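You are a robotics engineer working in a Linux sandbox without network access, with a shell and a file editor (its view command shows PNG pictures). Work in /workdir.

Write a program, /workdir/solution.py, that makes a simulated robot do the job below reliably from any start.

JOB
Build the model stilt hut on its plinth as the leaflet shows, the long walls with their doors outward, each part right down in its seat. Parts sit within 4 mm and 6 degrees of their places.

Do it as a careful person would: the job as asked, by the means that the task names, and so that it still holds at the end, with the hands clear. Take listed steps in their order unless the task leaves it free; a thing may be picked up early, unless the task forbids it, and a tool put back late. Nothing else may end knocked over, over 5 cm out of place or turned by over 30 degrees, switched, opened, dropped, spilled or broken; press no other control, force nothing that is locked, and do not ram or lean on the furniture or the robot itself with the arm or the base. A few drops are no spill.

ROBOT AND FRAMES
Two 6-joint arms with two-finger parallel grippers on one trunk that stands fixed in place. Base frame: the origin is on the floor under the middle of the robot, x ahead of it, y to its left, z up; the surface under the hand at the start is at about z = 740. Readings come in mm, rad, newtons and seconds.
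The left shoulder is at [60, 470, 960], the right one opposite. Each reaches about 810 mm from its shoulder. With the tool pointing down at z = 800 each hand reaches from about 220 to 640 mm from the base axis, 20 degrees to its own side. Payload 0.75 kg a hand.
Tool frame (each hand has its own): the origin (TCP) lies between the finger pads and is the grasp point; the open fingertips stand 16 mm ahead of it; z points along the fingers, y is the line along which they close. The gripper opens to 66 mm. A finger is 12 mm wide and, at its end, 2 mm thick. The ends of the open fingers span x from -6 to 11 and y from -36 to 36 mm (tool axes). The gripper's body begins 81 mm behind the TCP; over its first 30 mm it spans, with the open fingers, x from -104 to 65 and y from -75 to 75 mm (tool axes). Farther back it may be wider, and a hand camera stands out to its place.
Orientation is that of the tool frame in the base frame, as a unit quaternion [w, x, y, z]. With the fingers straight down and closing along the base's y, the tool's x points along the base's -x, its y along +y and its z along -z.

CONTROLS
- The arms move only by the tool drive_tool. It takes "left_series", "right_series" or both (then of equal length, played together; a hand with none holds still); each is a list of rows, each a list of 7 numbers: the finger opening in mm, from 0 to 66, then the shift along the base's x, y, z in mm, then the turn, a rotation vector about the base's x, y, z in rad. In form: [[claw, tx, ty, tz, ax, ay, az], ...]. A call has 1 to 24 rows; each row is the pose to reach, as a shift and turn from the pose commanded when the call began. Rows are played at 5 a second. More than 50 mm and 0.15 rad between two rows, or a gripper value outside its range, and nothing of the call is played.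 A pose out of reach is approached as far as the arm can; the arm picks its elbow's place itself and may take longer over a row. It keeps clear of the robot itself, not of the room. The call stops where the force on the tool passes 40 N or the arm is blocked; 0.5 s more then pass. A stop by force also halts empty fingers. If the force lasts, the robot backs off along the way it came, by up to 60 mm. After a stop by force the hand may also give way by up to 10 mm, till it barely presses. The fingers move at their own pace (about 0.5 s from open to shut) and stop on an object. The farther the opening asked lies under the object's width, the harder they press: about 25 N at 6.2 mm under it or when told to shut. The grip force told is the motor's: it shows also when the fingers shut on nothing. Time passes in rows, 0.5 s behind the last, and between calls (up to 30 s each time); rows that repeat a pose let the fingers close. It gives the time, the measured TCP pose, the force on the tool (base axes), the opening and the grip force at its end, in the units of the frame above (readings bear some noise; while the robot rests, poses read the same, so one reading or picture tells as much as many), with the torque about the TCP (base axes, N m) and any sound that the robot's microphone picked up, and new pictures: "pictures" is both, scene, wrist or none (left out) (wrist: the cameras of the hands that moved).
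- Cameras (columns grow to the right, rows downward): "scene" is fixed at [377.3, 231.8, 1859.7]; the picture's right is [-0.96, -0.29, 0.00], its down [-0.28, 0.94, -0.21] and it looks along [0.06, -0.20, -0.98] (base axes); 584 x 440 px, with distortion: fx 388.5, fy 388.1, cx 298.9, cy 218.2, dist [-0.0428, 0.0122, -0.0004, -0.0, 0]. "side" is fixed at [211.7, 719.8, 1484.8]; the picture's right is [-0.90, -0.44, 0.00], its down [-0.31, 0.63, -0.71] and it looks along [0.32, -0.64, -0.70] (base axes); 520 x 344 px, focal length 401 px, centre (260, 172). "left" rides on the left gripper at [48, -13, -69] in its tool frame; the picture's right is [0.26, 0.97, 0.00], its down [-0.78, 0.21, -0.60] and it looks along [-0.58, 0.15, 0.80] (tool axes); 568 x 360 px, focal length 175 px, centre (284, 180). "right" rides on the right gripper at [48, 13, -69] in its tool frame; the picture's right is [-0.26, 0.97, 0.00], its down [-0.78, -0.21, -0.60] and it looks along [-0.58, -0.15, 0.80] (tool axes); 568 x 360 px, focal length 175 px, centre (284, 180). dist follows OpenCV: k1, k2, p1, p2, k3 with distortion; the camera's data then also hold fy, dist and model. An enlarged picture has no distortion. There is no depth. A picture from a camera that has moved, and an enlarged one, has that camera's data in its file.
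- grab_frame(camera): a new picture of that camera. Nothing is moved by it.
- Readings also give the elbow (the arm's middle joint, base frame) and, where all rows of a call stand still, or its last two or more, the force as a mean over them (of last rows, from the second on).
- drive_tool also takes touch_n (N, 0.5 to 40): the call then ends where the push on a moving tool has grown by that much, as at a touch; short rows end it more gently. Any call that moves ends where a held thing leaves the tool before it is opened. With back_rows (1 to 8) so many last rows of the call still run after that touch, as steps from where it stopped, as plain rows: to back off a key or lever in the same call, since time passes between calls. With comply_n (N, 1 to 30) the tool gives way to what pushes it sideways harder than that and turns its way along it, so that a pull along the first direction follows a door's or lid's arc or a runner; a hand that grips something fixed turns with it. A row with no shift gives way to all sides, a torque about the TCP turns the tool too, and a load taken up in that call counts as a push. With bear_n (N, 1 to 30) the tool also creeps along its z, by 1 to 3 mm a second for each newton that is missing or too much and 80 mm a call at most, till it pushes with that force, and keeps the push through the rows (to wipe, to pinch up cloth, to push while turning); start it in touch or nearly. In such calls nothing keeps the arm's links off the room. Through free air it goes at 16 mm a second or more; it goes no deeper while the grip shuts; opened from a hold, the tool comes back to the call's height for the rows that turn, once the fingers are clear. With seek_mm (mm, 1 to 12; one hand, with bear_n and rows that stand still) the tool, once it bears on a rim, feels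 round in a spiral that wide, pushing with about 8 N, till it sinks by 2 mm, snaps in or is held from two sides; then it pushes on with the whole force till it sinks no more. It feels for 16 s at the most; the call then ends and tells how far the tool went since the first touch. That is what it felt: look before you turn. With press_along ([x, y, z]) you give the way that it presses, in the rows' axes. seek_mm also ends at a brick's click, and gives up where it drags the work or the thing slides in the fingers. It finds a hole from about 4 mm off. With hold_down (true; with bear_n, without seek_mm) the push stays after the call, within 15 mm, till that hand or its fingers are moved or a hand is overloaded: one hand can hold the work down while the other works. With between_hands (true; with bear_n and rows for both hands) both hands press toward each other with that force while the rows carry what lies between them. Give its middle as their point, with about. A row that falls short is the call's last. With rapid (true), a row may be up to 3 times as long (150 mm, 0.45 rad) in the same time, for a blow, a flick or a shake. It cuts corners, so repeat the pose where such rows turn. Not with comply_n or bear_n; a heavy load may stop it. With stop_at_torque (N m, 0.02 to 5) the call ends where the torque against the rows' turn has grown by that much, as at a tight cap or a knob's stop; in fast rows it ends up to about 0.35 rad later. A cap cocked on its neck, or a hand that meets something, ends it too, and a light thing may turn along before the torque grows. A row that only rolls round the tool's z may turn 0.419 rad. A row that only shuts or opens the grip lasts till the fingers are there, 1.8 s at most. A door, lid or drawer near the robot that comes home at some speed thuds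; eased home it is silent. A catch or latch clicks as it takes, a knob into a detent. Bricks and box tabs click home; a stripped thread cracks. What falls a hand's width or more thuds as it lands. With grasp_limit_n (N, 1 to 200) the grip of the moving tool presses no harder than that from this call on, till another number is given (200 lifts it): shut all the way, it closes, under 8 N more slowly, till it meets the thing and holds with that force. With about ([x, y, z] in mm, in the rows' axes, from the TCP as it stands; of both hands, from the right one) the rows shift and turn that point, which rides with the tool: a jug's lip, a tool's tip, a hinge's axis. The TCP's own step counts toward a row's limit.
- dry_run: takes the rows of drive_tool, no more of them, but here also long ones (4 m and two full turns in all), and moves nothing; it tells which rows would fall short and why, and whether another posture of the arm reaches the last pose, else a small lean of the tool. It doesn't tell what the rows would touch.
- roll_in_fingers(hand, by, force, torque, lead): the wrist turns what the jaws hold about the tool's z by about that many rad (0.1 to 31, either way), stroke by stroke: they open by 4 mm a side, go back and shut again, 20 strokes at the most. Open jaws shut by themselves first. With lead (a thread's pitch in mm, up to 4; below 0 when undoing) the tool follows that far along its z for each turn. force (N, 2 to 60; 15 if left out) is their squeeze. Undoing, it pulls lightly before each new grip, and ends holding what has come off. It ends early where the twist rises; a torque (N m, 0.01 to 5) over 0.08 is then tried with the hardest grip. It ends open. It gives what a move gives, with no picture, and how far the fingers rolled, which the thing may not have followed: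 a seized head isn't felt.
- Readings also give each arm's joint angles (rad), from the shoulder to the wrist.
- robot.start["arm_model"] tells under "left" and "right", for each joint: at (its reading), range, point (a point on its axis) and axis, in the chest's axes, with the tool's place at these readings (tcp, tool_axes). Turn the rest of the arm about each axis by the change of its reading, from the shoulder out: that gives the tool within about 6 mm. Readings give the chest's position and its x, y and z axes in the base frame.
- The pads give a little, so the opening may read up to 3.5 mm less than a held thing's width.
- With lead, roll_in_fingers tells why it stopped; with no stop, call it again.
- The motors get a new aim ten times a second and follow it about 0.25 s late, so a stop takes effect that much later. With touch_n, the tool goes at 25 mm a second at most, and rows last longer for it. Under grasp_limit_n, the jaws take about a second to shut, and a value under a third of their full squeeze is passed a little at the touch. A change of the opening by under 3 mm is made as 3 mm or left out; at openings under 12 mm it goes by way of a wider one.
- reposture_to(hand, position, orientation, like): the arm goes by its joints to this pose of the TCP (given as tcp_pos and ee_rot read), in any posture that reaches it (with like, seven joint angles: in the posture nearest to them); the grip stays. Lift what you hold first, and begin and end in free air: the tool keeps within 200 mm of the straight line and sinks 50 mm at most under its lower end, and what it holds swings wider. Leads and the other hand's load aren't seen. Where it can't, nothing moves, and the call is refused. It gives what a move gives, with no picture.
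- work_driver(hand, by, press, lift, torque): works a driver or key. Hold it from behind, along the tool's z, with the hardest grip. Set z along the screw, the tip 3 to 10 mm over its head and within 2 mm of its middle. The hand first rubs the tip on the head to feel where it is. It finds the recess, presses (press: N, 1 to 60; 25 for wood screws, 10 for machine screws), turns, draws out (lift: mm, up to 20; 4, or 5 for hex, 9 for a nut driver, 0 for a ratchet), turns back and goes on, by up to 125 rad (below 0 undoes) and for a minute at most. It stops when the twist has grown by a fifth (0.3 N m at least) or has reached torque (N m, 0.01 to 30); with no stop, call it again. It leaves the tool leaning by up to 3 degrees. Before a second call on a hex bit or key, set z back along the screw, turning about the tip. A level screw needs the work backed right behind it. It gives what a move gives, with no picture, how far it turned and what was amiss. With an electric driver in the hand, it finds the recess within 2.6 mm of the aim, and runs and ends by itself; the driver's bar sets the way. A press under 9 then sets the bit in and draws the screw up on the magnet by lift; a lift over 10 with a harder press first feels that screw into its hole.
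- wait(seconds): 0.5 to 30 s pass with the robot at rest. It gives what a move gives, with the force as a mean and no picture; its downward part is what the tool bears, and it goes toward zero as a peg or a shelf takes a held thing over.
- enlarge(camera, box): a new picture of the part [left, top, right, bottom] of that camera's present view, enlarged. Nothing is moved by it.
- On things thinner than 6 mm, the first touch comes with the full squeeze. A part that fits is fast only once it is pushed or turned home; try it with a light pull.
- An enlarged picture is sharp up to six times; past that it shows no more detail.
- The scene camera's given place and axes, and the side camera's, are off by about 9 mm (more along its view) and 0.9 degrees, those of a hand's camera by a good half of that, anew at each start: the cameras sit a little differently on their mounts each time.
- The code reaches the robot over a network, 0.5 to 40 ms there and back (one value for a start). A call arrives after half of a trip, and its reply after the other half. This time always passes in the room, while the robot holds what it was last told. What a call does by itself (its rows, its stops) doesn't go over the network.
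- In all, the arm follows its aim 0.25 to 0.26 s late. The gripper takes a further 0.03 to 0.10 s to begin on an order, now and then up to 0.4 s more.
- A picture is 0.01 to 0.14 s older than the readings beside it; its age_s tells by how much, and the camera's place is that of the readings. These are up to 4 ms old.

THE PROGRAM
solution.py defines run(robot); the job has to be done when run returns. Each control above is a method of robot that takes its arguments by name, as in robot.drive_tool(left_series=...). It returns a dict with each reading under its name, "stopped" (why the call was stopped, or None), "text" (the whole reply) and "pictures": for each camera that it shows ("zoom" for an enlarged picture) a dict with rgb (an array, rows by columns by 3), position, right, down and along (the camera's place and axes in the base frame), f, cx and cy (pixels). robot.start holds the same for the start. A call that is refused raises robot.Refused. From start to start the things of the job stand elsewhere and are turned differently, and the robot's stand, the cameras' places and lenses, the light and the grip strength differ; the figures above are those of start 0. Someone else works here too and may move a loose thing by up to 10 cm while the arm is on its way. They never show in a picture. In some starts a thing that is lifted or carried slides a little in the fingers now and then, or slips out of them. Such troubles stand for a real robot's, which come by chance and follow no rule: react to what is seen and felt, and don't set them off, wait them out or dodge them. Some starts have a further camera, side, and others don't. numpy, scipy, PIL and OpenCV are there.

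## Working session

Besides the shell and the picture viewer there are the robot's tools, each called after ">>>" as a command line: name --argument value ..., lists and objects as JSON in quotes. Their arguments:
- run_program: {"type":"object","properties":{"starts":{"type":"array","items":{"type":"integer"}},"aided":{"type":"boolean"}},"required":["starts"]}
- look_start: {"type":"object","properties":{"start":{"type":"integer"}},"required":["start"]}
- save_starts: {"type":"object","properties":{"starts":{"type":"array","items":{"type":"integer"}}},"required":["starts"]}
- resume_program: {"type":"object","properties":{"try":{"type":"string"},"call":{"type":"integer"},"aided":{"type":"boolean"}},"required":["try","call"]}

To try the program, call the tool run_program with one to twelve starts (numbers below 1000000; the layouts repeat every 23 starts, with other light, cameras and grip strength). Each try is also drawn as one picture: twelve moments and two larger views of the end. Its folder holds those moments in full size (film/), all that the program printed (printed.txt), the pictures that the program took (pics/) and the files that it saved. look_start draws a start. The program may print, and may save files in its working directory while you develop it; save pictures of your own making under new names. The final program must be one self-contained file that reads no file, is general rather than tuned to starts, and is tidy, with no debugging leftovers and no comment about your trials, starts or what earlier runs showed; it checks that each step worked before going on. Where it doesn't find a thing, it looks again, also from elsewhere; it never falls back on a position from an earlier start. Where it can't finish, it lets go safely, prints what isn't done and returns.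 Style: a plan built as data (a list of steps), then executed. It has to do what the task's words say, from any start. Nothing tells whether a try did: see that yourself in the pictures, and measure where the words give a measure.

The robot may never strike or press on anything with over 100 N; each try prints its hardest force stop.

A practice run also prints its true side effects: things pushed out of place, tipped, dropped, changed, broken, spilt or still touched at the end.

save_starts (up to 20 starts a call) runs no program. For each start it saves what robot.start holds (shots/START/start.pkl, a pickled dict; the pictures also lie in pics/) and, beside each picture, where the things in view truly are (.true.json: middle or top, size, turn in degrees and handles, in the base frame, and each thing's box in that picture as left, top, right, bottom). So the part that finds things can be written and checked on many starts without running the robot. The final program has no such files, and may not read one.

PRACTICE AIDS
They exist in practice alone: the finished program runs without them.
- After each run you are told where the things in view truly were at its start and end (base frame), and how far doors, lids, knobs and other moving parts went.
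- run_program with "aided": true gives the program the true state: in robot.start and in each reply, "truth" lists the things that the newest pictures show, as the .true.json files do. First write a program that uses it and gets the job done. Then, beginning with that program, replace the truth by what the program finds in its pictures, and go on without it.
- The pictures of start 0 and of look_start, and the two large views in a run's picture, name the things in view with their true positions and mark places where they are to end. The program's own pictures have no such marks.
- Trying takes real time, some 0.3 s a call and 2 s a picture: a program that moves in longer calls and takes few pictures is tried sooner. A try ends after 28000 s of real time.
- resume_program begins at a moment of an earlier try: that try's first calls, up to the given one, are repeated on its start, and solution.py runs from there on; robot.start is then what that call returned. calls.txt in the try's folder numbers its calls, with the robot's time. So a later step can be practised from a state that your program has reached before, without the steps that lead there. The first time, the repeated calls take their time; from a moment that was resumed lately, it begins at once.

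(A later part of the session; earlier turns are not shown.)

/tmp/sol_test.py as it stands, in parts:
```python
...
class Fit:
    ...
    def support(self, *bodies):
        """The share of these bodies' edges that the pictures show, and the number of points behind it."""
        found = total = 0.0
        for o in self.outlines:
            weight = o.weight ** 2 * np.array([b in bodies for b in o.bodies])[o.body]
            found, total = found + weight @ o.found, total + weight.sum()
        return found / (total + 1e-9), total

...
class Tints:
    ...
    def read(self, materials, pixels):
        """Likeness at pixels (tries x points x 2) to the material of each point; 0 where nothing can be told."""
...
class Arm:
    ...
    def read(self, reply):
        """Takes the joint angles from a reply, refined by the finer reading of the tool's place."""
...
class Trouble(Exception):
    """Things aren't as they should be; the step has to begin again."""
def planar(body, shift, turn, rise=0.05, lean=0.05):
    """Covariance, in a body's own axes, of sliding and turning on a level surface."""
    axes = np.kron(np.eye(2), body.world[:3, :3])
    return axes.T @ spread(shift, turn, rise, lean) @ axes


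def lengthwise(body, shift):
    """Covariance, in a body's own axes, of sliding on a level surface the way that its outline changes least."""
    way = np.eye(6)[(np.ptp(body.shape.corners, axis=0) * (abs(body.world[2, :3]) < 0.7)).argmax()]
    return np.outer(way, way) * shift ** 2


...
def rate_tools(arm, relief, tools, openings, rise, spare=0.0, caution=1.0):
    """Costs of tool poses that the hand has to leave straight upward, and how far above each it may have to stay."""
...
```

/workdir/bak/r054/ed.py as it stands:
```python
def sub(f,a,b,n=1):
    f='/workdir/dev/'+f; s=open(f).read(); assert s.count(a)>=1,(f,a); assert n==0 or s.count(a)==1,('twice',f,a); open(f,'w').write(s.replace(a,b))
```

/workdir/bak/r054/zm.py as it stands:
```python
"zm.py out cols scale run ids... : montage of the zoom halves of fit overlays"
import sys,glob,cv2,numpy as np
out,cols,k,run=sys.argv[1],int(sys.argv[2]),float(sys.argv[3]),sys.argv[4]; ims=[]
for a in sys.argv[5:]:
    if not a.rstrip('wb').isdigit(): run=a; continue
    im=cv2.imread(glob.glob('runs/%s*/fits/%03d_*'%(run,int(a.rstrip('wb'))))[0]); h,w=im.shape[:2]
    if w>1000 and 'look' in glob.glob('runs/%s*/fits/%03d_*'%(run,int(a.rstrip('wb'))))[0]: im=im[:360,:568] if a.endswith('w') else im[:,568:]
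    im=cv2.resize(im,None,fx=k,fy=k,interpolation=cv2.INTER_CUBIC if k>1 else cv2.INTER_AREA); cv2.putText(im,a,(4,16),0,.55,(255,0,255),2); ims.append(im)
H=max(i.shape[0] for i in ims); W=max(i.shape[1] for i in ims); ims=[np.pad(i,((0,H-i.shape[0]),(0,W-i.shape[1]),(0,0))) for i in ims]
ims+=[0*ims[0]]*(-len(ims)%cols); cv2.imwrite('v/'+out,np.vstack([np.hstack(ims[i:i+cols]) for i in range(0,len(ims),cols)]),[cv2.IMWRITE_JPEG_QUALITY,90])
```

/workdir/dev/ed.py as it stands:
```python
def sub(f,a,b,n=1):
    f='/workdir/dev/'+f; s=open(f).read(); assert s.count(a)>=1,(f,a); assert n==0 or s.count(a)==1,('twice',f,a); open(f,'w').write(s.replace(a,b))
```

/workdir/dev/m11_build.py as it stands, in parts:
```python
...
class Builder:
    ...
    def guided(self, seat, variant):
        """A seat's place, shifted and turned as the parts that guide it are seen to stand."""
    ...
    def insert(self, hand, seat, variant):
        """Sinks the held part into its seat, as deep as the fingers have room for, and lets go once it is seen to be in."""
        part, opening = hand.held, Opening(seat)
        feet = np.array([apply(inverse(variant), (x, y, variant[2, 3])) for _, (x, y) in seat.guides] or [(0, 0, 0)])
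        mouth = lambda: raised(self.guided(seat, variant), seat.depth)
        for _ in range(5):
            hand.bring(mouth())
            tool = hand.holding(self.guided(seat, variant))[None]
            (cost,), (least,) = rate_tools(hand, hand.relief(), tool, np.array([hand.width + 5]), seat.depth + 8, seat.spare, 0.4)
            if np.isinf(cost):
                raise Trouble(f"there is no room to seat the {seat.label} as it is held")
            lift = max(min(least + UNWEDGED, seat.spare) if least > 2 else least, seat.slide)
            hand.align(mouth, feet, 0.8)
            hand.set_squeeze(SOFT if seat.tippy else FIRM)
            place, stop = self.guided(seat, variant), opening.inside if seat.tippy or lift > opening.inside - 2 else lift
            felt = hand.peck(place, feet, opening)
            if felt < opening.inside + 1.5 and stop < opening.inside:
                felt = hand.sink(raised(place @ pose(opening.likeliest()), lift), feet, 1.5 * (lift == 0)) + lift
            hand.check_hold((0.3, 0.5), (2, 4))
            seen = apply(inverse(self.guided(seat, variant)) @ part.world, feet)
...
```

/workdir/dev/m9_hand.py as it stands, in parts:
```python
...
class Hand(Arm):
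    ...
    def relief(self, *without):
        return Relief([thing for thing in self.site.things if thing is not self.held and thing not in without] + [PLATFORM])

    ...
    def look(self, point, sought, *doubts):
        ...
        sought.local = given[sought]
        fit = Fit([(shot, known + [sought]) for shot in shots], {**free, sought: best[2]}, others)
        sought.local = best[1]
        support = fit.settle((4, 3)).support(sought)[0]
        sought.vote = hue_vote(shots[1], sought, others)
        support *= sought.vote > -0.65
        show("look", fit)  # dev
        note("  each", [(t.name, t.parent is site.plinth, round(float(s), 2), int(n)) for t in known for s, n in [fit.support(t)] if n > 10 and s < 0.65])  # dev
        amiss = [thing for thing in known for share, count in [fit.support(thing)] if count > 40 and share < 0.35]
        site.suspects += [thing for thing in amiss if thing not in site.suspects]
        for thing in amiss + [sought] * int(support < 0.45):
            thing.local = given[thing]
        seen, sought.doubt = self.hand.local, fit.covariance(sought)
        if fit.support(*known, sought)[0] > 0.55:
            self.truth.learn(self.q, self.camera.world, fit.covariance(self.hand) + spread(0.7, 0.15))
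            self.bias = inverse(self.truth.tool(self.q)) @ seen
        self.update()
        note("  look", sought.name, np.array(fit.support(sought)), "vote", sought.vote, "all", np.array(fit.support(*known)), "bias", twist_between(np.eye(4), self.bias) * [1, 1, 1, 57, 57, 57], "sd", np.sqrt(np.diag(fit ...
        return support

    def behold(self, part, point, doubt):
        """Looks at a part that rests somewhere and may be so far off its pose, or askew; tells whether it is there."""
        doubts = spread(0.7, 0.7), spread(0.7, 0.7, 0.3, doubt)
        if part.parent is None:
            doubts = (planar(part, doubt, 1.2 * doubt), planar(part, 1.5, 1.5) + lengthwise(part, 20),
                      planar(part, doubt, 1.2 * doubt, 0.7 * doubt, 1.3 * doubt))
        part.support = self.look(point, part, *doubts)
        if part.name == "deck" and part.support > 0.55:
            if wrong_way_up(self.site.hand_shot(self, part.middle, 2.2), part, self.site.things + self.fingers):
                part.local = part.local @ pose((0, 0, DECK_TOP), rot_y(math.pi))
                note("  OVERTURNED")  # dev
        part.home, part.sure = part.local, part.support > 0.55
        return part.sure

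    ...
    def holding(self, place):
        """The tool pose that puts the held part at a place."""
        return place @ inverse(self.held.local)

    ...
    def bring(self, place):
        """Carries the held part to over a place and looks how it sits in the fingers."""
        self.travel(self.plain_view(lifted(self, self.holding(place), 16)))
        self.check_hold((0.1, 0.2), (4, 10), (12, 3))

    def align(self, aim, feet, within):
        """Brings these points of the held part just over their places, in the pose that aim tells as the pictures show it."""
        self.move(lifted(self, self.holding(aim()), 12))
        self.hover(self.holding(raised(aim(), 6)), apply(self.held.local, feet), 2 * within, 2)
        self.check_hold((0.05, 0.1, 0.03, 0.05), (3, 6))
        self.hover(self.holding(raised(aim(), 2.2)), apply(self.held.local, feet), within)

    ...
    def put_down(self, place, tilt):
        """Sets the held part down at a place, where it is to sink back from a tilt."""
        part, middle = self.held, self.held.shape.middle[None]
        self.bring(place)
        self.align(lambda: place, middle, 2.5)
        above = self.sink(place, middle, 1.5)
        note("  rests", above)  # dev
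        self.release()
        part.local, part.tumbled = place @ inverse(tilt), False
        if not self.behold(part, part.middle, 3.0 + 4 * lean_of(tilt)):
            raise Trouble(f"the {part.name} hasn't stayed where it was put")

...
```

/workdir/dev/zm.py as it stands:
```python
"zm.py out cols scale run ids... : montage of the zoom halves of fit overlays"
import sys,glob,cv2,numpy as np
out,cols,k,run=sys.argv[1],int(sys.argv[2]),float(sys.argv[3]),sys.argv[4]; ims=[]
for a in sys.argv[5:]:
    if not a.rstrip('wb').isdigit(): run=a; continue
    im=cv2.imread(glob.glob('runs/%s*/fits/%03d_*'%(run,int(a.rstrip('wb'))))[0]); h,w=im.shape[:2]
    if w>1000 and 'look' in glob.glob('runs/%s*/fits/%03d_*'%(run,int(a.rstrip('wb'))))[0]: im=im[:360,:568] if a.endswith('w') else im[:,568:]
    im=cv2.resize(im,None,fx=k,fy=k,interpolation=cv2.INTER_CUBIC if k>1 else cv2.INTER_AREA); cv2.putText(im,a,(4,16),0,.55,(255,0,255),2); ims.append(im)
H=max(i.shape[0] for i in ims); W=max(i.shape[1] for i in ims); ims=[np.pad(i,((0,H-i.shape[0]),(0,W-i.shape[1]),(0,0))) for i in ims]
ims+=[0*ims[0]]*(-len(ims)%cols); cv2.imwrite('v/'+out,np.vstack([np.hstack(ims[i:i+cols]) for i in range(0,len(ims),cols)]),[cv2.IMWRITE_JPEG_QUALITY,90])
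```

View /workdir/v/a.jpg

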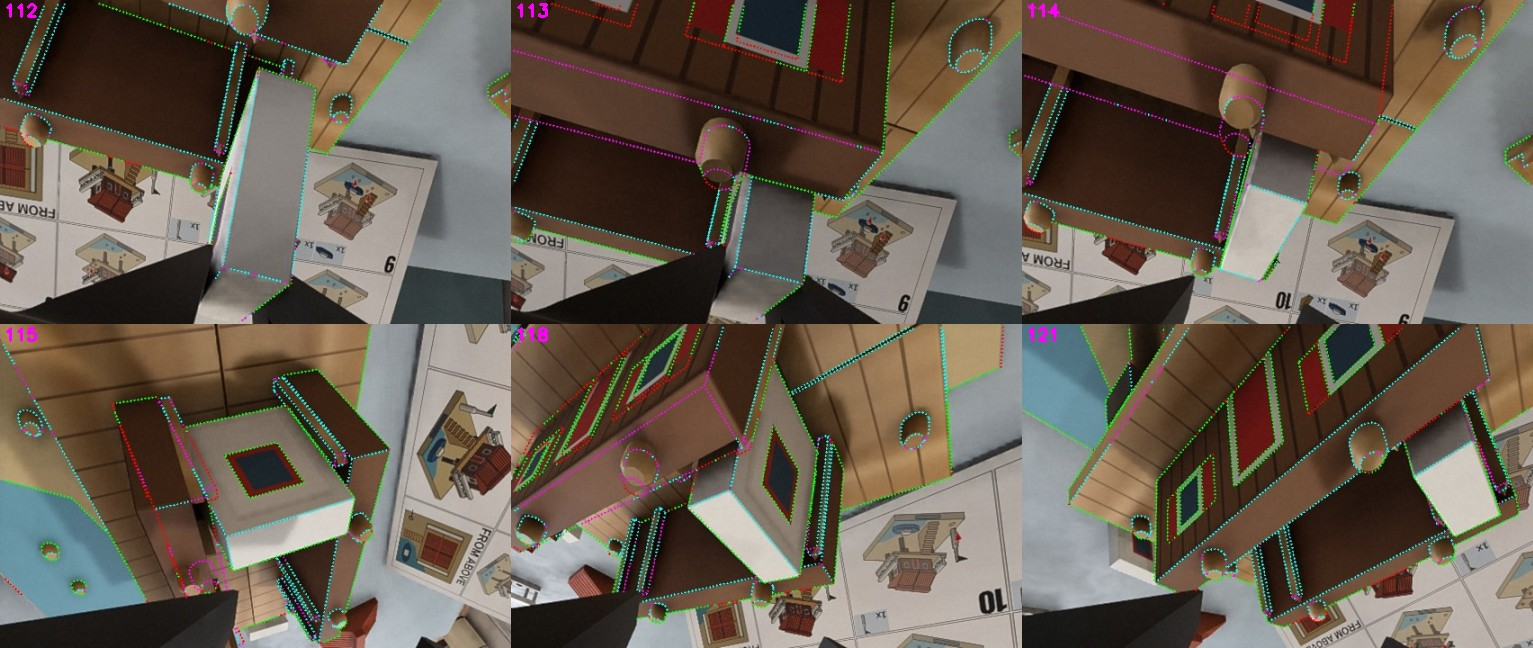

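```bash
cd /workdir && python3 - <<'E'
import re,glob,ast
rows=[]
for f in sorted(glob.glob('runs/05[0-9]_*/log.txt')+glob.glob('runs/06*_*/log.txt')):
    L=open(f).read().split('\n'); cur=None; each=None
    for i,l in enumerate(L):
        if l.startswith('== '): cur=l
        if l.startswith('  each'): each=l
        if l.startswith('  rests') and 'seen' in l and cur:
            e=ast.literal_eval(each[7:])
            bad=[x for x in e if x[1] and x[3]>100]
            if bad:
                nxt=next((x for x in L[i+1:] if x.startswith(('  seated','  peck','TROUBLE'))),'')
                print(f[5:17],cur[3:22],bad,'|',l[2:14],'|',nxt[:70])
E
```

```text
051_start106 back deck board lef [('beam', True, 0.63, 105)] | rests 1.03 s |   seated 0.76 [ 0.12 -0.42  0.46  0.03 -0.11  0.19]
051_start108 left end wall right [('wall', True, 0.51, 113)] | rests 34.99  |   seated 0.96 [ 0.59  0.14  0.66 -0.39 -0.29 -0.2 ]
051_start92/ left end wall right [('wall', True, 0.46, 121)] | rests 15.3 s |   seated 0.97 [-0.59  0.16  0.4  -0.05 -0.17 -0.06]
051_start92/ left railing left c [('wall', True, 0.11, 917), ('deck', True, 0.06, 163)] | rests -6.38  |   seated 0.18 [0. 0. 0. 0. 0. 0.]
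054_start118 front long wall rig [('deck', True, 0.58, 108)] | rests 0.64 s |   seated 0.72 [-0.56  0.19  0.12 -0.26  0.09 -0.16]
054_start118 left railing right  [('wall', True, 0.62, 226), ('wall', True, 0.58, 413)] | rests 10.87  |   peck [0. 0.] [-1.69 -0.1   8.92] 9.18
054_start118 left railing right  [('wall', True, 0.57, 513)] | rests 4.41 s |   seated 0.95 [ 0.01 -0.25  0.32  0.3  -0.04  0.06]
054_start118 left roof half righ [('roof', True, 0.58, 135)] | rests 0.0 se |   seated 0.95 [ 0.2   0.4  -0.16  0.27  0.07  0.09]
054_start122 left end wall left  [('wall', True, 0.45, 157)] | rests 0.64 s |   seated 0.95 [ 0.01 -0.29  0.75 -0.12 -0.11  0.97]
054_start122 right railing left  [('wall', True, 0.64, 229)] | rests 1.31 s |   seated 0.79 [-1.25 -0.33  0.24  0.22 -0.31  0.71]
054_start125 front long wall rig [('wall', True, 0.36, 175)] | rests 1.15 s |   seated 0.9 [-0.11 -0.11  0.99  0.6   0.36 -0.16]
054_start125 left railing right  [('wall', True, 0.6, 158)] | rests 1.8 se |   seated 0.95 [-0.03 -0.19 -0.74 -0.51  0.16  0.31]
054_start126 front long wall rig [('wall', True, 0.37, 183)] | rests 1.0 se |   seated 0.88 [-0.35  0.22  0.64  0.41 -0.07 -0.09]
054_start126 right end wall righ [('wall', True, 0.58, 174)] | rests -0.29  |   seated 0.95 [ 0.23 -0.3   0.5  -0.06 -0.42 -0.7 ]
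054_start126 left end wall right [('wall', True, 0.44, 130)] | rests 15.25  |   seated 0.96 [ 0.02 -0.35  0.64  0.46 -0.26 -0.08]
054_start126 right railing right [('wall', True, 0.64, 431)] | rests 3.23 s |   seated 0.91 [ 0.18 -0.42  0.1   0.12 -0.48 -0.01]
054_start129 front long wall rig [('wall', True, 0.3, 157)] | rests 0.93 s |   seated 0.89 [-0.2   0.24  0.63  0.41  0.05 -0.41]
054_start129 stairs right cost 2 [('wall', True, 0.57, 154)] | rests -0.14  |   seated 0.82 [-0.2   0.28 -0.56  0.57  0.28 -0.25]
054_start130 back deck board lef [('beam', True, 0.55, 101)] | rests 1.21 s |   seated 0.81 [-0.1   0.49  0.48 -0.1   0.03  0.27]
054_start130 front long wall rig [('wall', True, 0.3, 149)] | rests 0.66 s |   seated 0.86 [-0.22 -0.08  1.08  0.48 -0.05 -0.05]
054_start130 front long wall rig [('wall', True, 0.29, 139)] | rests 0.67 s |   seated 0.86 [-0.41 -0.13  1.08  0.32 -0.46  0.08]
054_start130 right end wall righ [('wall', True, 0.6, 398)] | rests -0.0 s |   seated 0.94 [-0.12  0.25  0.9  -0.03  0.58 -0.23]
054_start130 right railing right [('wall', True, 0.48, 188)] | rests 4.5 se |   seated 0.9 [ 0.28 -0.45  0.03  0.28 -0.98  0.01]
054_start132 front long wall lef [('deck', True, 0.53, 140)] | rests 0.84 s |   seated 0.85 [-0.22  0.11  0.39  0.07  0.32 -0.24]
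054_start133 front long wall lef [('wall', True, 0.32, 184)] | rests 0.97 s |   seated 0.9 [-0.24  0.11  0.55 -0.11 -0.53 -0.35]
054_start133 left end wall left  [('wall', True, 0.56, 172)] | rests 0.36 s |   seated 0.96 [-0.03 -0.03  0.06  0.17 -0.19  0.45]
054_start135 front deck board le [('deck', True, 0.64, 118)] | rests 8.53 s |   peck [0. 0.] [-0.73 -1.01 10.74] 10.75
054_start135 front deck board le [('deck', True, 0.6, 110)] | rests 10.75  |   seated 0.76 [-0.68  0.08  0.29 -0.22 -0.12  0.08]
061_start138 back deck board lef [('beam', True, 0.49, 122)] | rests 1.08 s |   seated 0.8 [ 0.17 -0.25  0.45 -0.21  0.01  0.76]
061_start138 left end wall right [('wall', True, 0.39, 109)] | rests 32.48  |   peck [0. 0.] [ 1.07 -0.68 49.3 ] 49.17
061_start138 left end wall right [('wall', True, 0.41, 110)] | rests 24.0 s |   seated 1.0 [ 0.04 -0.    0.66  0.09  0.01 -0.13]
061_start138 left railing left c [('wall', True, 0.59, 157), ('wall', True, 0.56, 253)] | rests 11.05  |   peck [-0.33  0.67] [-1.17 -0.88  3.01] 2.99
061_start138 left railing left c [('wall', True, 0.55, 116)] | rests 2.99 s |   peck [-0.33  0.67] [ 0.58  2.83 10.77] 10.8
061_start138 left railing left c [('wall', True, 0.59, 162), ('wall', True, 0.6, 265)] | rests 10.8 s |   peck [-0.33  0.67] [1.47 1.62 7.24] 7.24
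061_start138 left railing left c [('wall', True, 0.58, 130)] | rests 4.75 s |   seated 0.79 [ 0.88  0.35  0.14  0.13 -0.29  0.21]
061_start139 left railing right  [('wall', True, 0.65, 344)] | rests 3.61 s |   seated 0.76 [-0.24 -0.14  0.15 -0.19 -0.14 -0.26]
061_start146 front long wall rig [('wall', True, 0.33, 183)] | rests 0.9 se |   seated 0.91 [-0.16 -0.05  1.    0.15  0.25  0.32]
061_start146 left roof half righ [('wall', True, 0.6, 131)] | rests 1.46 s |   seated 0.95 [-0.54  0.69  0.89  0.16 -0.43 -0.38]
061_start150 flagpole right cost [('wall', True, 0.48, 110)] | rests 14.77  |   peck [0. 0.] [-0.24 -0.81 13.02] 13.02
061_start151 left end wall right [('wall', True, 0.63, 271)] | rests 20.13  |   seated 0.92 [ 0.02  0.22  0.6  -0.27 -0.21 -0.12]
061_start157 left end wall right [('wall', True, 0.63, 401)] | rests 19.38  |   seated 0.96 [-1.23 -0.25  0.72  0.11  1.56 -0.25]
061_start157 right railing right [('wall', True, 0.57, 420)] | rests 4.11 s |   seated 0.93 [-2.48  0.56  2.02  1.72  4.45 -0.21]
061_start157 left roof half righ [('wall', True, 0.51, 121)] | rests 5.86 s |   peck [0. 0.] [ 0.27 -0.2   3.17] 3.18
061_start157 left roof half righ [('wall', True, 0.6, 170)] | rests 0.26 s |   seated 0.76 [-0.39 -0.38  0.87  0.36 -0.14 -0.07]
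061_start159 left end wall left  [('wall', True, 0.64, 187)] | rests 20.16  |   seated 0.91 [ 0.11  0.47 -0.09 -0.63  0.13  0.11]
061_start160 left end wall left  [('wall', True, 0.52, 597)] | rests 20.08  |   seated 0.92 [-0.48  7.29 13.71  1.85 -2.24  2.07]
```

```bash
cd /workdir && awk '/STEP 8 /{p=1} /STEP 9 /{exit} p' runs/061_start157/log.txt | grep -vE "hover|alone|each|  lower" | cut -c1-190 | head -70
```

```text
STEP 8 rt_3_(stilt) call 475
== back left stilt right cost 0.88 tilt 12.0 at [ 0.28 -0.08 45.18]   t 555.2
  #67 look t750
  look stilt [  0.84 102.72] vote 0.0 all [   0.95 1072.16] bias [ 0.16  0.04 -0.06  0.01 -0.26 -0.02] sd [0.52 0.41 0.61 0.38 0.47 0.69]
  #68 look t754
  look stilt [  0.84 115.92] vote 0.09 all [   0.95 1016.52] bias [ 0.24 -0.05  0.15 -0.01 -0.29  0.02] sd [0.52 0.39 0.57 0.36 0.47 0.69]
  gripped 12.7 13.9 [-2.78 -0.92  0.13  0.   -0.   -0.  ]
  #69 look t767
  look stilt [ 0.92 89.28] vote 0.37 all [  0.96 759.8 ] bias [-0.21 -0.21  0.54 -0.04  0.    0.13] sd [0.25 0.16 0.37 0.27 0.45 0.62]
  in hand [ 0.36  0.22 -0.33  0.25 -0.08 -0.  ]
  #70 look t771
  look stilt [  0.74 107.96] vote 0.38 all [  0.94 853.96] bias [ 0.    0.02 -0.02  0.02  0.1   0.01] sd [0.35 0.16 0.56 0.32 0.84 0.65]
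  in hand [-2.95  1.16 -3.56  2.28  6.87  0.03]
  peck [0. 0.] [-0.98 -0.35 15.7 ] 15.7
  #71 look t789
  look stilt [ 0.06 47.28] vote 0.11 all [  0.91 689.96] bias [ 0.04 -0.13  0.3  -0.1  -0.03  0.12] sd [0.57 0.26 0.58 0.39 0.93 0.68]
  in hand [-2.95  1.16 -3.56  2.28  6.87  0.03]
TROUBLE the stilt doesn't sit in the fingers as it should
  #72 look t802
  look stilt [ 0.22 99.48] vote -0.14 all [   0.93 1090.76] bias [ 0.29  0.16 -0.17  0.07  0.1   0.06] sd [0.57 0.29 0.64 0.42 0.99 0.71]
  in hand [-2.95  1.16 -3.56  2.28  6.87  0.03]
  plinth 1.8 [-0.11 -0.45  0.   -0.01 -0.    0.09]
  gone stilt [ 477.31 -318.09  740.  ] -0.82
stilt [(1.54, 366, 85, 783, 0, 'r'), (0.47, 343, -51, 782, 0, 'r'), (0.36, 373, 129, 783, 1, 'r')]
stilt [(1.36, 467, -309, 747, 90, 'r'), (1.09, 470, -320, 747, 90, 'r'), (1.03, 475, -339, 747, 90, 'r')]
  #73 review t832
== examine stilt [ 465.11 -302.01  746.91]
  #74 look t840
  look stilt [  0.71 143.  ] vote 0.36 all [   0.91 1291.56] bias [ 0.36  0.12 -0.4   0.12  0.08  0.03] sd [2.69 0.67 2.57 0.65 4.51 6.31]
  refuted
stilt [(1.54, 366, 85, 783, 0, 'r'), (0.47, 343, -51, 782, 0, 'r'), (0.36, 373, 129, 783, 1, 'r')]
stilt [(1.36, 467, -309, 747, 90, 'r'), (1.03, 472, -327, 747, 90, 'r'), (1.01, 470, -320, 747, 90, 'r')]
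  #75 review t846
== examine stilt [ 481.6  -364.25  746.91]
  #76 look t854
  look stilt [  0.87 111.6 ] vote 0.55 all [   0.86 1046.76] bias [ 0.23 -0.16  0.32 -0.04  0.08  0.08] sd [0.05 0.67 0.72 0.54 0.05 0.05]
== RELAY stilt right cost 11.21 tilt 90.0 at [-11.6   0.   31. ]  FROM 89 TO 89 t 652.7
  #77 look t861
  look stilt [  0.8  151.72] vote 0.74 all [  0.82 666.68] bias [ 0.69 -0.3  -0.19 -0.2   0.09 -0.  ] sd [0.05 0.68 0.64 0.4  0.05 0.05]
  #78 look t864
  look stilt [  0.74 176.2 ] vote 0.78 all [  0.85 550.56] bias [ 1.03 -0.15 -0.12 -0.19  0.03  0.13] sd [0.05 0.63 0.58 0.34 0.05 0.05]
  gripped 10.8 13.9 [ 0.09  0.45  0.57 -0.01 -0.02  0.  ]
  #79 look t884
  look stilt [  0.98 119.52] vote 0.46 all [  0.86 281.76] bias [-0.07 -0.12  0.33 -0.19 -0.09  0.02] sd [0.77 0.11 0.16 0.35 1.14 0.62]
  in hand [  1.81   0.4    0.76   0.53 -26.75  -0.01]
  #80 look t891
  look stilt [  0.98 125.  ] vote 0.74 all [  0.73 286.52] bias [ 0.48 -0.18 -0.4  -0.17 -0.2   0.  ] sd [0.54 0.08 0.12 0.26 0.74 0.63]
  in hand [  1.81   0.43   0.76   0.52 -27.04  -0.01]
! call 594 drive_tool 'stopped in row 1 (right hand): the force on the tool passed its limit at 40 N (the readings are from after the stop); the commanded pose is now the measured one' | rig
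TROUBLE the right hand was stopped on its way
  #81 look t906
  look stilt [  0.89 115.12] vote 0.81 all [   0.83 1077.8 ] bias [-0.1   0.14  0.    0.02 -0.03 -0.13] sd [0.58 0.09 0.15 0.26 0.83 0.65]
  in hand [  1.94   0.24   0.69   0.26 -27.3   -0.03]
  plinth 1.82 [-0.32 -1.19  0.   -0.01 -0.   -0.16]
  #82 review t927
== examine stilt [ 394.19 -557.24  740.  ]
  #83 look t932
  look stilt [  0.97 128.36] vote 0.25 all [  0.84 618.68] bias [ 0.63  0.44 -0.16  0.12 -0.01 -0.09] sd [0.77 0.79 0.05 0.05 0.05 4.91]
== back left stilt right cost 0.61 tilt 12.0 at [ 3.5  -0.94 44.2 ]   t 723.6
  #84 look t936
  look stilt [ 0.96 97.48] vote 0.26 all [  0.82 238.92] bias [ 0.89 -0.02 -0.28  0.09 -0.07 -0.  ] sd [0.82 0.83 0.05 0.05 0.05 5.28]
  #85 look t938
  look stilt [  0.95 110.52] vote 0.25 all [  0.87 184.44] bias [ 0.87 -0.15 -1.36  0.15 -0.28  0.  ] sd [0.73 0.74 0.05 0.05 0.05 1.76]
  gripped 12.7 13.9 [-0.1  -0.21  0.26 -0.01  0.01  0.  ]
  #86 look t953
  look stilt [ 0.9  93.92] vote 0.74 all [  0.93 912.68] bias [ 0.94  0.85  0.24  0.41 -0.02  0.01] sd [0.23 0.22 0.39 0.2  0.24 0.63]
  in hand [ 0.56  0.21  0.85  0.51 -0.37  0.01]
  #87 look t956
  look stilt [ 0.83 67.2 ] vote 0.35 all [  0.94 971.92] bias [ 0.58  0.6   0.28  0.33  0.04 -0.02] sd [0.22 0.19 0.31 0.17 0.22 0.62]
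  in hand [ 0.54  0.26  1.05  0.51 -0.43  0.04]
```

```bash
cd /workdir && awk '/STEP 10 /{p=1} /STEP 11 /{exit} p' runs/061_start159/log.txt | grep -vE "hover|each|  lower" | cut -c1-190 | head -60
```

```text
STEP 10 art_5_(beam) call 404
== right beam left cost 3.1 tilt 46.0 at [  0.   -23.37  17.6 ]   t 442.0
  alone 0.34 [ 3.58 12.55  0.   -0.    0.   -0.34]
  alone 0.31 [ 2.93 10.31 -3.74 -5.94 -6.8   2.63]
  #59 look t610
  look beam [  0.35 328.6 ] vote -0.38 all [  0.83 619.64] bias [ 0.08 -0.07  0.22  0.22  0.15 -0.  ] sd [0.7  0.77 0.05 0.05 0.05 0.27]
TROUBLE the beam isn't where it was
  plinth 1.78 [-0.27  0.03 -0.   -0.    0.    0.06]
  #60 review t619
== examine beam [360.49  63.29 739.99]
  alone 0.89 [-1.19  0.24 -0.    0.    0.01 -0.48]
  alone 0.89 [-1.35  0.35 -0.27  0.16  0.96 -0.6 ]
  #61 look t623
  look beam [  0.89 351.12] vote 0.75 all [  0.8  670.64] bias [ 0.02  0.09  0.15  0.02 -0.05 -0.05] sd [0.69 0.76 0.05 0.05 0.05 0.24]
== right beam left cost 3.24 tilt 46.0 at [  0.   -23.37  17.6 ]   t 459.9
  alone 0.4 [ 3.14  0.17 -0.01  0.01  0.   -3.51]
  alone 0.47 [  4.8  -12.04   9.18  -4.86  -2.02  -0.33]
  #62 look t627
  look beam [  0.47 468.6 ] vote -0.43 all [  0.82 603.44] bias [ 0.1   0.1   0.68  0.17  0.06 -0.06] sd [0.7  0.83 0.38 0.33 0.39 0.23]
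TROUBLE the beam isn't where it was
  plinth 1.78 [-0.26  0.09 -0.   -0.    0.   -0.03]
  #63 review t636
== examine beam [363.04  62.08 749.34]
  alone 0.69 [ 3.22 -4.57 -0.51  0.08 -0.17  2.06]
  alone 0.94 [ 1.1   0.4  -8.81  4.62  3.35  0.99]
  #64 look t640
  look beam [  0.95 429.96] vote 0.79 all [  0.78 634.64] bias [ 0.03 -0.01  0.34 -0.07 -0.04 -0.05] sd [0.71 0.77 0.78 0.58 0.56 0.23]
== right beam left cost 3.29 tilt 51.0 at [  0.   -14.46  16.98]   t 474.1
  alone 0.36 [ 4.92  6.51  0.13  0.    0.   -0.09]
  alone 0.38 [  4.54  -3.83   3.76 -10.07 -10.04   2.6 ]
  #65 look t643
  look beam [  0.37 311.72] vote -0.47 all [  0.8  645.28] bias [0.38 0.22 0.44 0.12 0.09 0.03] sd [0.69 0.79 0.05 0.05 0.05 0.26]
TROUBLE the beam isn't where it was
  plinth 1.78 [-0.27 -0.09 -0.   -0.    0.    0.03]
  #66 review t652
== examine beam [361.84  62.73 740.59]
  alone 0.91 [ 0.23 -0.38  0.   -0.01 -0.01  0.08]
  #67 look t656
  look beam [  0.91 406.84] vote 0.77 all [  0.83 705.88] bias [ 0.36 -0.04  0.85 -0.23 -0.16 -0.03] sd [0.7  0.78 0.05 0.05 0.05 0.23]
== right beam left cost 3.41 tilt 51.0 at [  0.   -14.46  16.98]   t 488.4
  alone 0.65 [ 0.18 -0.75 -0.01  0.   -0.01  0.17]
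  alone 0.37 [ 3.05  4.15 -0.79 -2.6  -3.86  3.64]
  #68 look t660
  look beam [  0.65 321.2 ] vote -0.31 all [  0.81 649.84] bias [ 0.27 -0.12  0.08  0.06  0.19 -0.04] sd [0.68 0.77 0.05 0.05 0.05 0.22]
  alone 0.59 [-0.26  0.96 -0.04  0.01  0.    0.14]
  alone 0.66 [-0.28  2.25 -0.9   0.39 -0.09 -0.32]
  #69 look t662
  look beam [  0.66 362.8 ] vote -0.53 all [  0.78 647.  ] bias [ 0.48 -0.05 -0.15  0.14  0.12 -0.08] sd [0.63 0.72 0.26 0.23 0.34 0.23]
  gripped 16.7 17.9 [-1.21  1.04  0.94 -0.02 -0.02 -0.  ]
  alone 0.85 [ 0.09 -1.39  0.11 -0.96 -0.73 -0.11]
  alone 0.85 [ 0.1  -1.45  0.1  -0.99 -0.72 -0.1 ]
  #70 look t682
  look beam [  0.87 253.68] vote 0.31 all [  0.94 342.16] bias [ 0.27  0.23 -0.   -0.01 -0.   -0.04] sd [0.15 0.15 0.2  0.23 0.24 0.16]
  in hand [ 0.09 -1.37  0.08 -0.98 -0.68 -0.11]
  alone 0.81 [ 0.11 -0.08 -0.01 -0.05 -0.19 -0.02]
  alone 0.81 [ 0.15 -0.15 -0.01 -0.07 -0.26 -0.02]
  #71 look t686
  look beam [  0.83 227.32] vote 0.43 all [  0.95 544.88] bias [ 0.15 -0.01  0.57 -0.06 -0.01 -0.02] sd [0.12 0.12 0.15 0.17 0.19 0.12]
  in hand [ 0.18 -1.43  0.07 -1.02 -0.84 -0.13]
  peck [0. 0.] [0.22 0.18 7.37] 7.47
```

```bash
cd /workdir && python3 dev/zm.py a.jpg 3 0.9 061_start159 59 61 62 65 68 69; ls runs/061_start159 | head -20
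```

```text
calls.jsonl
calls.txt
ck00.pkl
ck01.pkl
ck02.pkl
ck03.pkl
ck04.pkl
ck05.pkl
ck06.pkl
ck07.pkl
ck08.pkl
ck09.pkl
ck10.pkl
ck11.pkl
ck12.pkl
ck13.pkl
ck14.pkl
ck15.pkl
ck16.pkl
ck17.pkl
```

View /workdir/v/a.jpg

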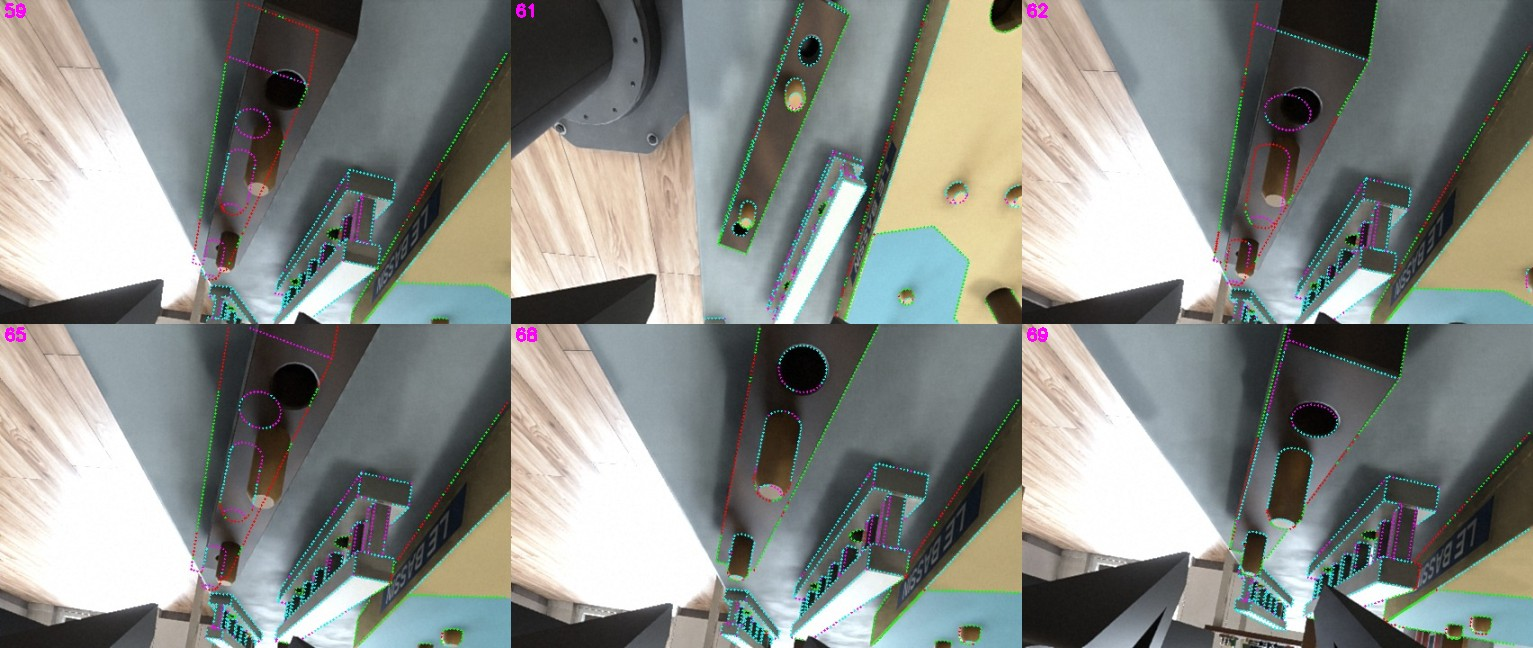

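```bash
cd /workdir && python3 - <<'E'
import sys; sys.path.insert(0,'dev')
from ed import sub
sub('m9_hand.py','''            doubts = (planar(part, doubt, 1.2 * doubt), planar(part, 1.5, 1.5) + lengthwise(part, 20),
                      planar(part, doubt, 1.2 * doubt, 0.7 * doubt, 1.3 * doubt))
''','''            near, far = planar(part, 1.5, 1.5), (doubt, 1.2 * doubt)
            doubts = near, planar(part, *far), near + lengthwise(part, 20), planar(part, *far, 0.7 * doubt, 1.3 * doubt)
''')
sub('m9_hand.py','''        self.bring(place)
        self.align(lambda: place, middle, 2.5)
''','''        self.bring(place)
        self.headroom(place, 20, 2.5)
        self.align(lambda: place, middle, 2.5)
''')
sub('m9_hand.py','''    def align(self, aim, feet, within):''','''    def headroom(self, place, rise, spare):
        """How far over a place the held part has to be let go, for lack of room for the hand, if that is no more than can be spared."""
        (cost,), (least,) = rate_tools(self, self.relief(), self.holding(place)[None], np.array([self.width + 5]), rise, spare, 0.4)
        if np.isinf(cost):
            raise Trouble(f"there is no room to set the {self.held.name} down as it is held")
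        return least

    def align(self, aim, feet, within):''')
sub('m11_build.py','''            tool = hand.holding(self.guided(seat, variant))[None]
            (cost,), (least,) = rate_tools(hand, hand.relief(), tool, np.array([hand.width + 5]), seat.depth + 8, seat.spare, 0.4)
            if np.isinf(cost):
                raise Trouble(f"there is no room to seat the {seat.label} as it is held")
''','''            least = hand.headroom(self.guided(seat, variant), seat.depth + 8, seat.spare)
''')
E
awk '/STEP 14 /{p=1} /STEP 15 /{exit} p' runs/061_start146/log.txt | grep -vE "hover|  lower" | cut -c1-190 | head -34; echo; awk '/STEP 7 /{p=1} /STEP 8 /{exit} p' runs/061_start160/log.txt | grep -vE "alone|each" | cut -c1-190 | head -24
```

```text
STEP 14 art_9_(wall) call 594
== back long wall right cost 1.65 tilt 40.0 at [-6.67  0.   39.76]   t 609.9
  alone 0.79 [-0.3   0.11  0.   -0.02  0.   -0.1 ]
  alone 0.8 [-0.79 -0.26  0.03 -0.55  0.75 -0.04]
  #88 look t810
  each [('plinth', False, 0.59, 41)]
  look wall [  0.79 378.76] vote 0.82 all [  0.86 342.56] bias [0.53 0.41 0.07 0.17 0.21 0.08] sd [0.75 0.78 0.05 0.05 0.05 0.23]
  alone 0.81 [ 0.07 -0.07  0.   -0.02  0.   -0.  ]
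  alone 0.83 [-0.19 -0.31  0.03 -0.36  0.38  0.04]
  #89 look t814
  each [('plinth', False, 0.28, 41)]
  look wall [  0.81 428.16] vote 0.86 all [  0.81 331.36] bias [0.26 0.61 0.27 0.21 0.29 0.09] sd [0.67 0.7  0.05 0.05 0.05 0.22]
  gripped 12.9 14.1 [-0.13 -1.79 -0.13  0.01 -0.01  0.01]
  alone 0.92 [ 0.34 -0.34 -0.5  -0.46 -0.81  0.02]
  #90 look t835
  each []
  look wall [  0.92 249.52] vote 0.61 all [  0.94 276.96] bias [ 0.05  0.06  0.06 -0.04  0.15 -0.08] sd [0.51 0.19 0.45 0.21 0.61 0.2 ]
  in hand [ 0.31 -0.34 -0.45 -0.45 -0.8   0.02]
TROUBLE the plinth isn't where it was
  alone 0.92 [ 0.22  0.06 -0.32 -0.02 -0.08 -0.04]
  #91 look t844
  each []
  look wall [  0.92 270.52] vote 0.85 all [  0.95 291.8 ] bias [ 0.29 -0.15  0.15  0.03  0.26 -0.19] sd [0.52 0.17 0.45 0.18 0.59 0.17]
  in hand [ 0.47 -0.3  -0.7  -0.47 -0.84 -0.02]
  plinth 1.44 [-0.5   0.26 -0.   -0.01 -0.   -0.11]
  #92 review t869
== examine wall [407.68 -52.06 740.  ]
  alone 0.91 [ 1.74 -2.82 -0.   -0.01 -0.   -0.05]
  #93 look t874
  each []
  look wall [  0.91 513.88] vote 0.85 all [  0.97 472.4 ] bias [ 0.33 -0.28 -0.43 -0.06 -0.12 -0.08] sd [0.74 0.7  0.05 0.05 0.05 0.22]
== back long wall right cost 1.77 tilt 32.0 at [-2.54  0.   29.26]   t 677.5
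  alone 0.85 [ 0.57  0.39 -0.01 -0.01 -0.01 -0.32]
  alone 0.87 [ 1.06  0.2  -0.4  -0.16 -0.27 -0.2 ]

STEP 7 rt_2_(stilt) call 187
== back right stilt right cost 2.82 tilt 40.0 at [-3.49  0.93 44.98]   t 256.5
  #31 look t404
  look stilt [  0.9  172.64] vote 0.52 all [   0.89 1137.2 ] bias [-0.48  0.18 -0.3  -0.05 -0.04  0.03] sd [0.51 0.3  0.49 0.3  0.48 0.69]
  hover 1.8 8.29
  hover 1.19 1.76
  hover 0.48 0.95
  #32 look t407
  look stilt [  0.93 155.28] vote 0.55 all [   0.87 1042.88] bias [-0.31  0.05 -0.09 -0.07 -0.04  0.02] sd [0.52 0.29 0.45 0.3  0.5  0.69]
  hover 0.71 34.84
  hover 1.63 19.75
  hover 1.0 10.3
  hover 1.24 1.27
  lower 5.27 [0.44 1.03 9.16] [-0.49 -0.2  -0.38] [1.8 1.8 3.2] None
  lower 2.27 [0.8  1.56 9.18] [-0.12 -0.26 -0.49] [1.5 2.8 3.6] None
TROUBLE the fingers don't get down to the stilt
  plinth 1.84 [ 0.92 -0.01  0.    0.    0.    0.11]
  #33 review t420
== back right stilt right cost 2.9 tilt 40.0 at [-4.72  4.72 41.96]   t 275.2
  #34 look t427
  look stilt [ 0.96 78.12] vote 0.0 all [  0.93 877.4 ] bias [ 0.65  0.02  0.13 -0.03 -0.05 -0.04] sd [0.53 0.53 0.67 0.45 0.46 0.7 ]
  hover 1.32 3.02
  hover 0.85 -1.57
  hover 0.89 -1.44
```

```bash
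cd /workdir && awk '/STEP 22 /{p=1} /STEP 24 /{exit} p' runs/061_start157/log.txt | grep -vE "hover|  lower|each|alone" | cut -c1-170 | head -70
```

```text
STEP 22 rt_17_(boat) call 1330
== stairs right cost 2.63 tilt 12.0 at [ 0.   17.64 57.48]   t 1407.1
  #177 look t1848
  look stairs [  0.92 330.52] vote 0.93 all [ 0.89 37.16] bias [-0.03 -0.19 -0.14 -0.08  0.01  0.05] sd [1.21 1.15 0.97 0.45 0.63 0.64]
  #178 look t1851
  look stairs [  0.9  348.08] vote 0.94 all [ 0.91 38.96] bias [ 0.03 -0.28  0.34 -0.16  0.04  0.08] sd [0.89 0.89 0.05 0.05 0.05 0.4 ]
  gripped 29.4 30.0 [ 0.18  0.06  0.28  0.01 -0.    0.  ]
  #179 look t1873
  look stairs [  0.87 323.24] vote 0.67 all [  0.96 884.48] bias [ 0.48 -0.03  0.21 -0.07  0.01 -0.11] sd [0.17 0.06 0.22 0.2  0.26 0.23]
  in hand [-0.21  6.07 -4.82  8.37  0.11 -0.22]
TROUBLE there is no room to seat the stairs as it is held
  #180 look t1885
  look stairs [  0.88 469.92] vote 0.96 all [  0.74 228.12] bias [0.19 0.02 0.07 0.09 0.06 0.01] sd [0.14 0.06 0.17 0.17 0.21 0.19]
  in hand [-0.29  6.2  -5.35  8.08  0.27 -0.16]
  plinth 1.36 [-0.7  -0.01  0.   -0.   -0.01 -0.08]
  #181 review t1906
== examine stairs [ 542.32 -321.49  740.  ]
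  #182 look t1912
  look stairs [  0.88 308.  ] vote 0.9 all [  0.99 135.  ] bias [-0.1  -0.38 -1.31  0.06  0.06 -0.06] sd [0.83 0.83 0.05 0.05 0.05 0.35]
== stairs right cost 4.06 tilt 12.0 at [ 0.   11.79 57.48]   t 1484.0
  #183 look t1915
  look stairs [  0.88 331.12] vote 0.94 all [  0.89 206.4 ] bias [-0.1  -0.14 -1.    0.36  0.03 -0.12] sd [0.8  0.81 0.05 0.05 0.05 0.36]
  #184 look t1918
  look stairs [  0.86 347.68] vote 0.95 all [  0.87 202.72] bias [-0.39  0.31 -1.8   0.37  0.01 -0.01] sd [0.71 0.72 0.05 0.05 0.05 0.34]
  gripped 29.3 30.0 [ 0.61 -0.73  0.95  0.01  0.01  0.  ]
  #185 look t1938
  look stairs [  0.8 320. ] vote 0.8 all [  0.95 869.08] bias [ 0.45  0.09  0.34 -0.01 -0.15 -0.13] sd [0.19 0.09 0.15 0.22 0.3  0.29]
  in hand [-1.15  0.1   2.31 -0.45  1.26 -0.58]
  #186 look t1944
  look stairs [  0.83 300.12] vote 0.56 all [  0.94 807.8 ] bias [ 0.62  0.1   0.   -0.04 -0.3  -0.1 ] sd [0.15 0.07 0.11 0.17 0.24 0.23]
  in hand [-1.28  0.06  2.43 -0.41  1.49 -0.47]
  peck [0. 0.] [-0.45  0.57  2.76] 2.85
  #187 look t1973
  look stairs [  0.79 272.16] vote 0.47 all [  0.92 804.92] bias [ 0.37 -0.01  0.17 -0.14 -0.27 -0.09] sd [0.15 0.09 0.14 0.2  0.23 0.23]
  in hand [-1.24 -0.08  2.66 -0.44  1.48 -0.39]
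  rests 0.8 seen [[-0.1, -0.0, 0.8]] least 0.0 lift 0.0
  #188 look t1986
  look stairs [  0.8  209.72] vote 0.37 all [   0.92 1132.28] bias [ 0.94  0.22  0.78 -0.01 -0.48 -0.1 ] sd [0.27 0.14 0.33 0.32 0.38 0.38]
  seated 0.8 [ 0.25  0.08  0.06  0.5  -0.45  0.19]
STEP 23 _18_(stairs) call 1435
== boat left cost 3.71 tilt 51.0 at [17.96  0.   16.98]   t 1535.5
  #189 look t1993
  look boat [  0.64 356.6 ] vote 0.15 all [  0.93 112.8 ] bias [ 0.79  0.06 -0.02  0.09  0.02 -0.11] sd [1.05 1.04 0.05 0.05 0.05 0.32]
  #190 look t1996
  look boat [  0.61 316.52] vote -0.07 all [ 0.91 58.4 ] bias [ 0.66  0.02  0.05  0.09 -0.   -0.06] sd [0.9  0.87 0.05 0.05 0.05 0.33]
  gripped 25.2 26.0 [-0.02  2.29  0.24 -0.02  0.01  0.  ]
  #191 look t2010
  look boat [  0.6  169.24] vote -0.25 all [  0.92 478.6 ] bias [ 1.2  -0.03  0.12  0.17 -0.   -0.14] sd [0.39 0.21 0.16 0.45 0.31 0.34]
  in hand [-0.51 -0.16 -0.63 -0.01 -1.22 -0.47]
  #192 look t2017
  look boat [  0.58 171.64] vote -0.08 all [  0.93 473.08] bias [ 1.36  0.    0.57  0.21 -0.12 -0.2 ] sd [0.31 0.16 0.12 0.36 0.24 0.25]
  in hand [-0.67 -0.03 -0.68  0.14 -1.22 -0.75]
  peck [0. 0.] [ 0.4  -0.77  3.36] 3.42
  #193 look t2061
  look boat [  0.43 144.16] vote -0.11 all [  0.95 648.12] bias [ 1.01  0.14  0.34  0.1  -0.18 -0.14] sd [0.37 0.15 0.13 0.34 0.24 0.25]
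  in hand [-0.67 -0.03 -0.68  0.14 -1.22 -0.75]
TROUBLE the boat doesn't sit in the fingers as it should
  #194 look t2084
  look boat [  0.7  186.12] vote -0.15 all [  0.89 353.4 ] bias [-0.49 -0.12  1.31  0.01  0.02  0.03] sd [0.32 0.14 0.13 0.33 0.25 0.23]
  in hand [-0.53  0.04  0.34  0.09 -1.07 -0.72]
  plinth 1.24 [-0.99 -0.67  0.   -0.   -0.01  0.25]
  #195 review t2109
== examine boat [494.87  57.36 740.  ]
  #196 look t2115
  look boat [  0.96 297.28] vote 0.56 all [  0.92 215.24] bias [ 0.09  0.46 -0.67 -0.05  0.18  0.04] sd [0.79 0.88 0.05 0.05 0.05 0.33]
== boat left cost 4.14 tilt 51.0 at [17.96  0.   16.98]   t 1604.9
  #197 look t2118
  look boat [  0.73 388.  ] vote 0.18 all [  0.91 515.68] bias [ 0.2   0.03  0.68  0.02  0.   -0.2 ] sd [0.91 0.82 0.45 0.37 0.3  0.27]
  #198 look t2122
  look boat [  0.63 334.24] vote 0.01 all [  0.91 438.92] bias [ 0.34 -0.14  0.87  0.1   0.21 -0.18] sd [0.77 0.73 0.05 0.05 0.05 0.27]
```

```bash
cd /workdir && python3 - <<'E'
import sys; sys.path.insert(0,'dev')
from ed import sub
sub('m9_hand.py','''        amiss = [thing for thing in known for share, count in [fit.support(thing)] if count > 40 and share < 0.35]
        site.suspects += [thing for thing in amiss if thing not in site.suspects]
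''','''        amiss = [thing for thing in known for share, count in [fit.support(thing)] if count > 40 and share < 0.35]
        plain = [thing for thing in known for share, count in [fit.support(thing)] if count > 150 and share > 0.85]
        site.suspects = [thing for thing in site.suspects if thing not in amiss + plain] + amiss
''')
E
echo '{}' > dev/cfg.json; cd dev && python3 -c "import m11_build" && cd .. && rm -rf bak/r065 && mkdir bak/r065 && cp dev/m*.py bak/r065/ && df -h . | tail -1
```

```text
/dev/vda        252G   15G   67G  19% /
```

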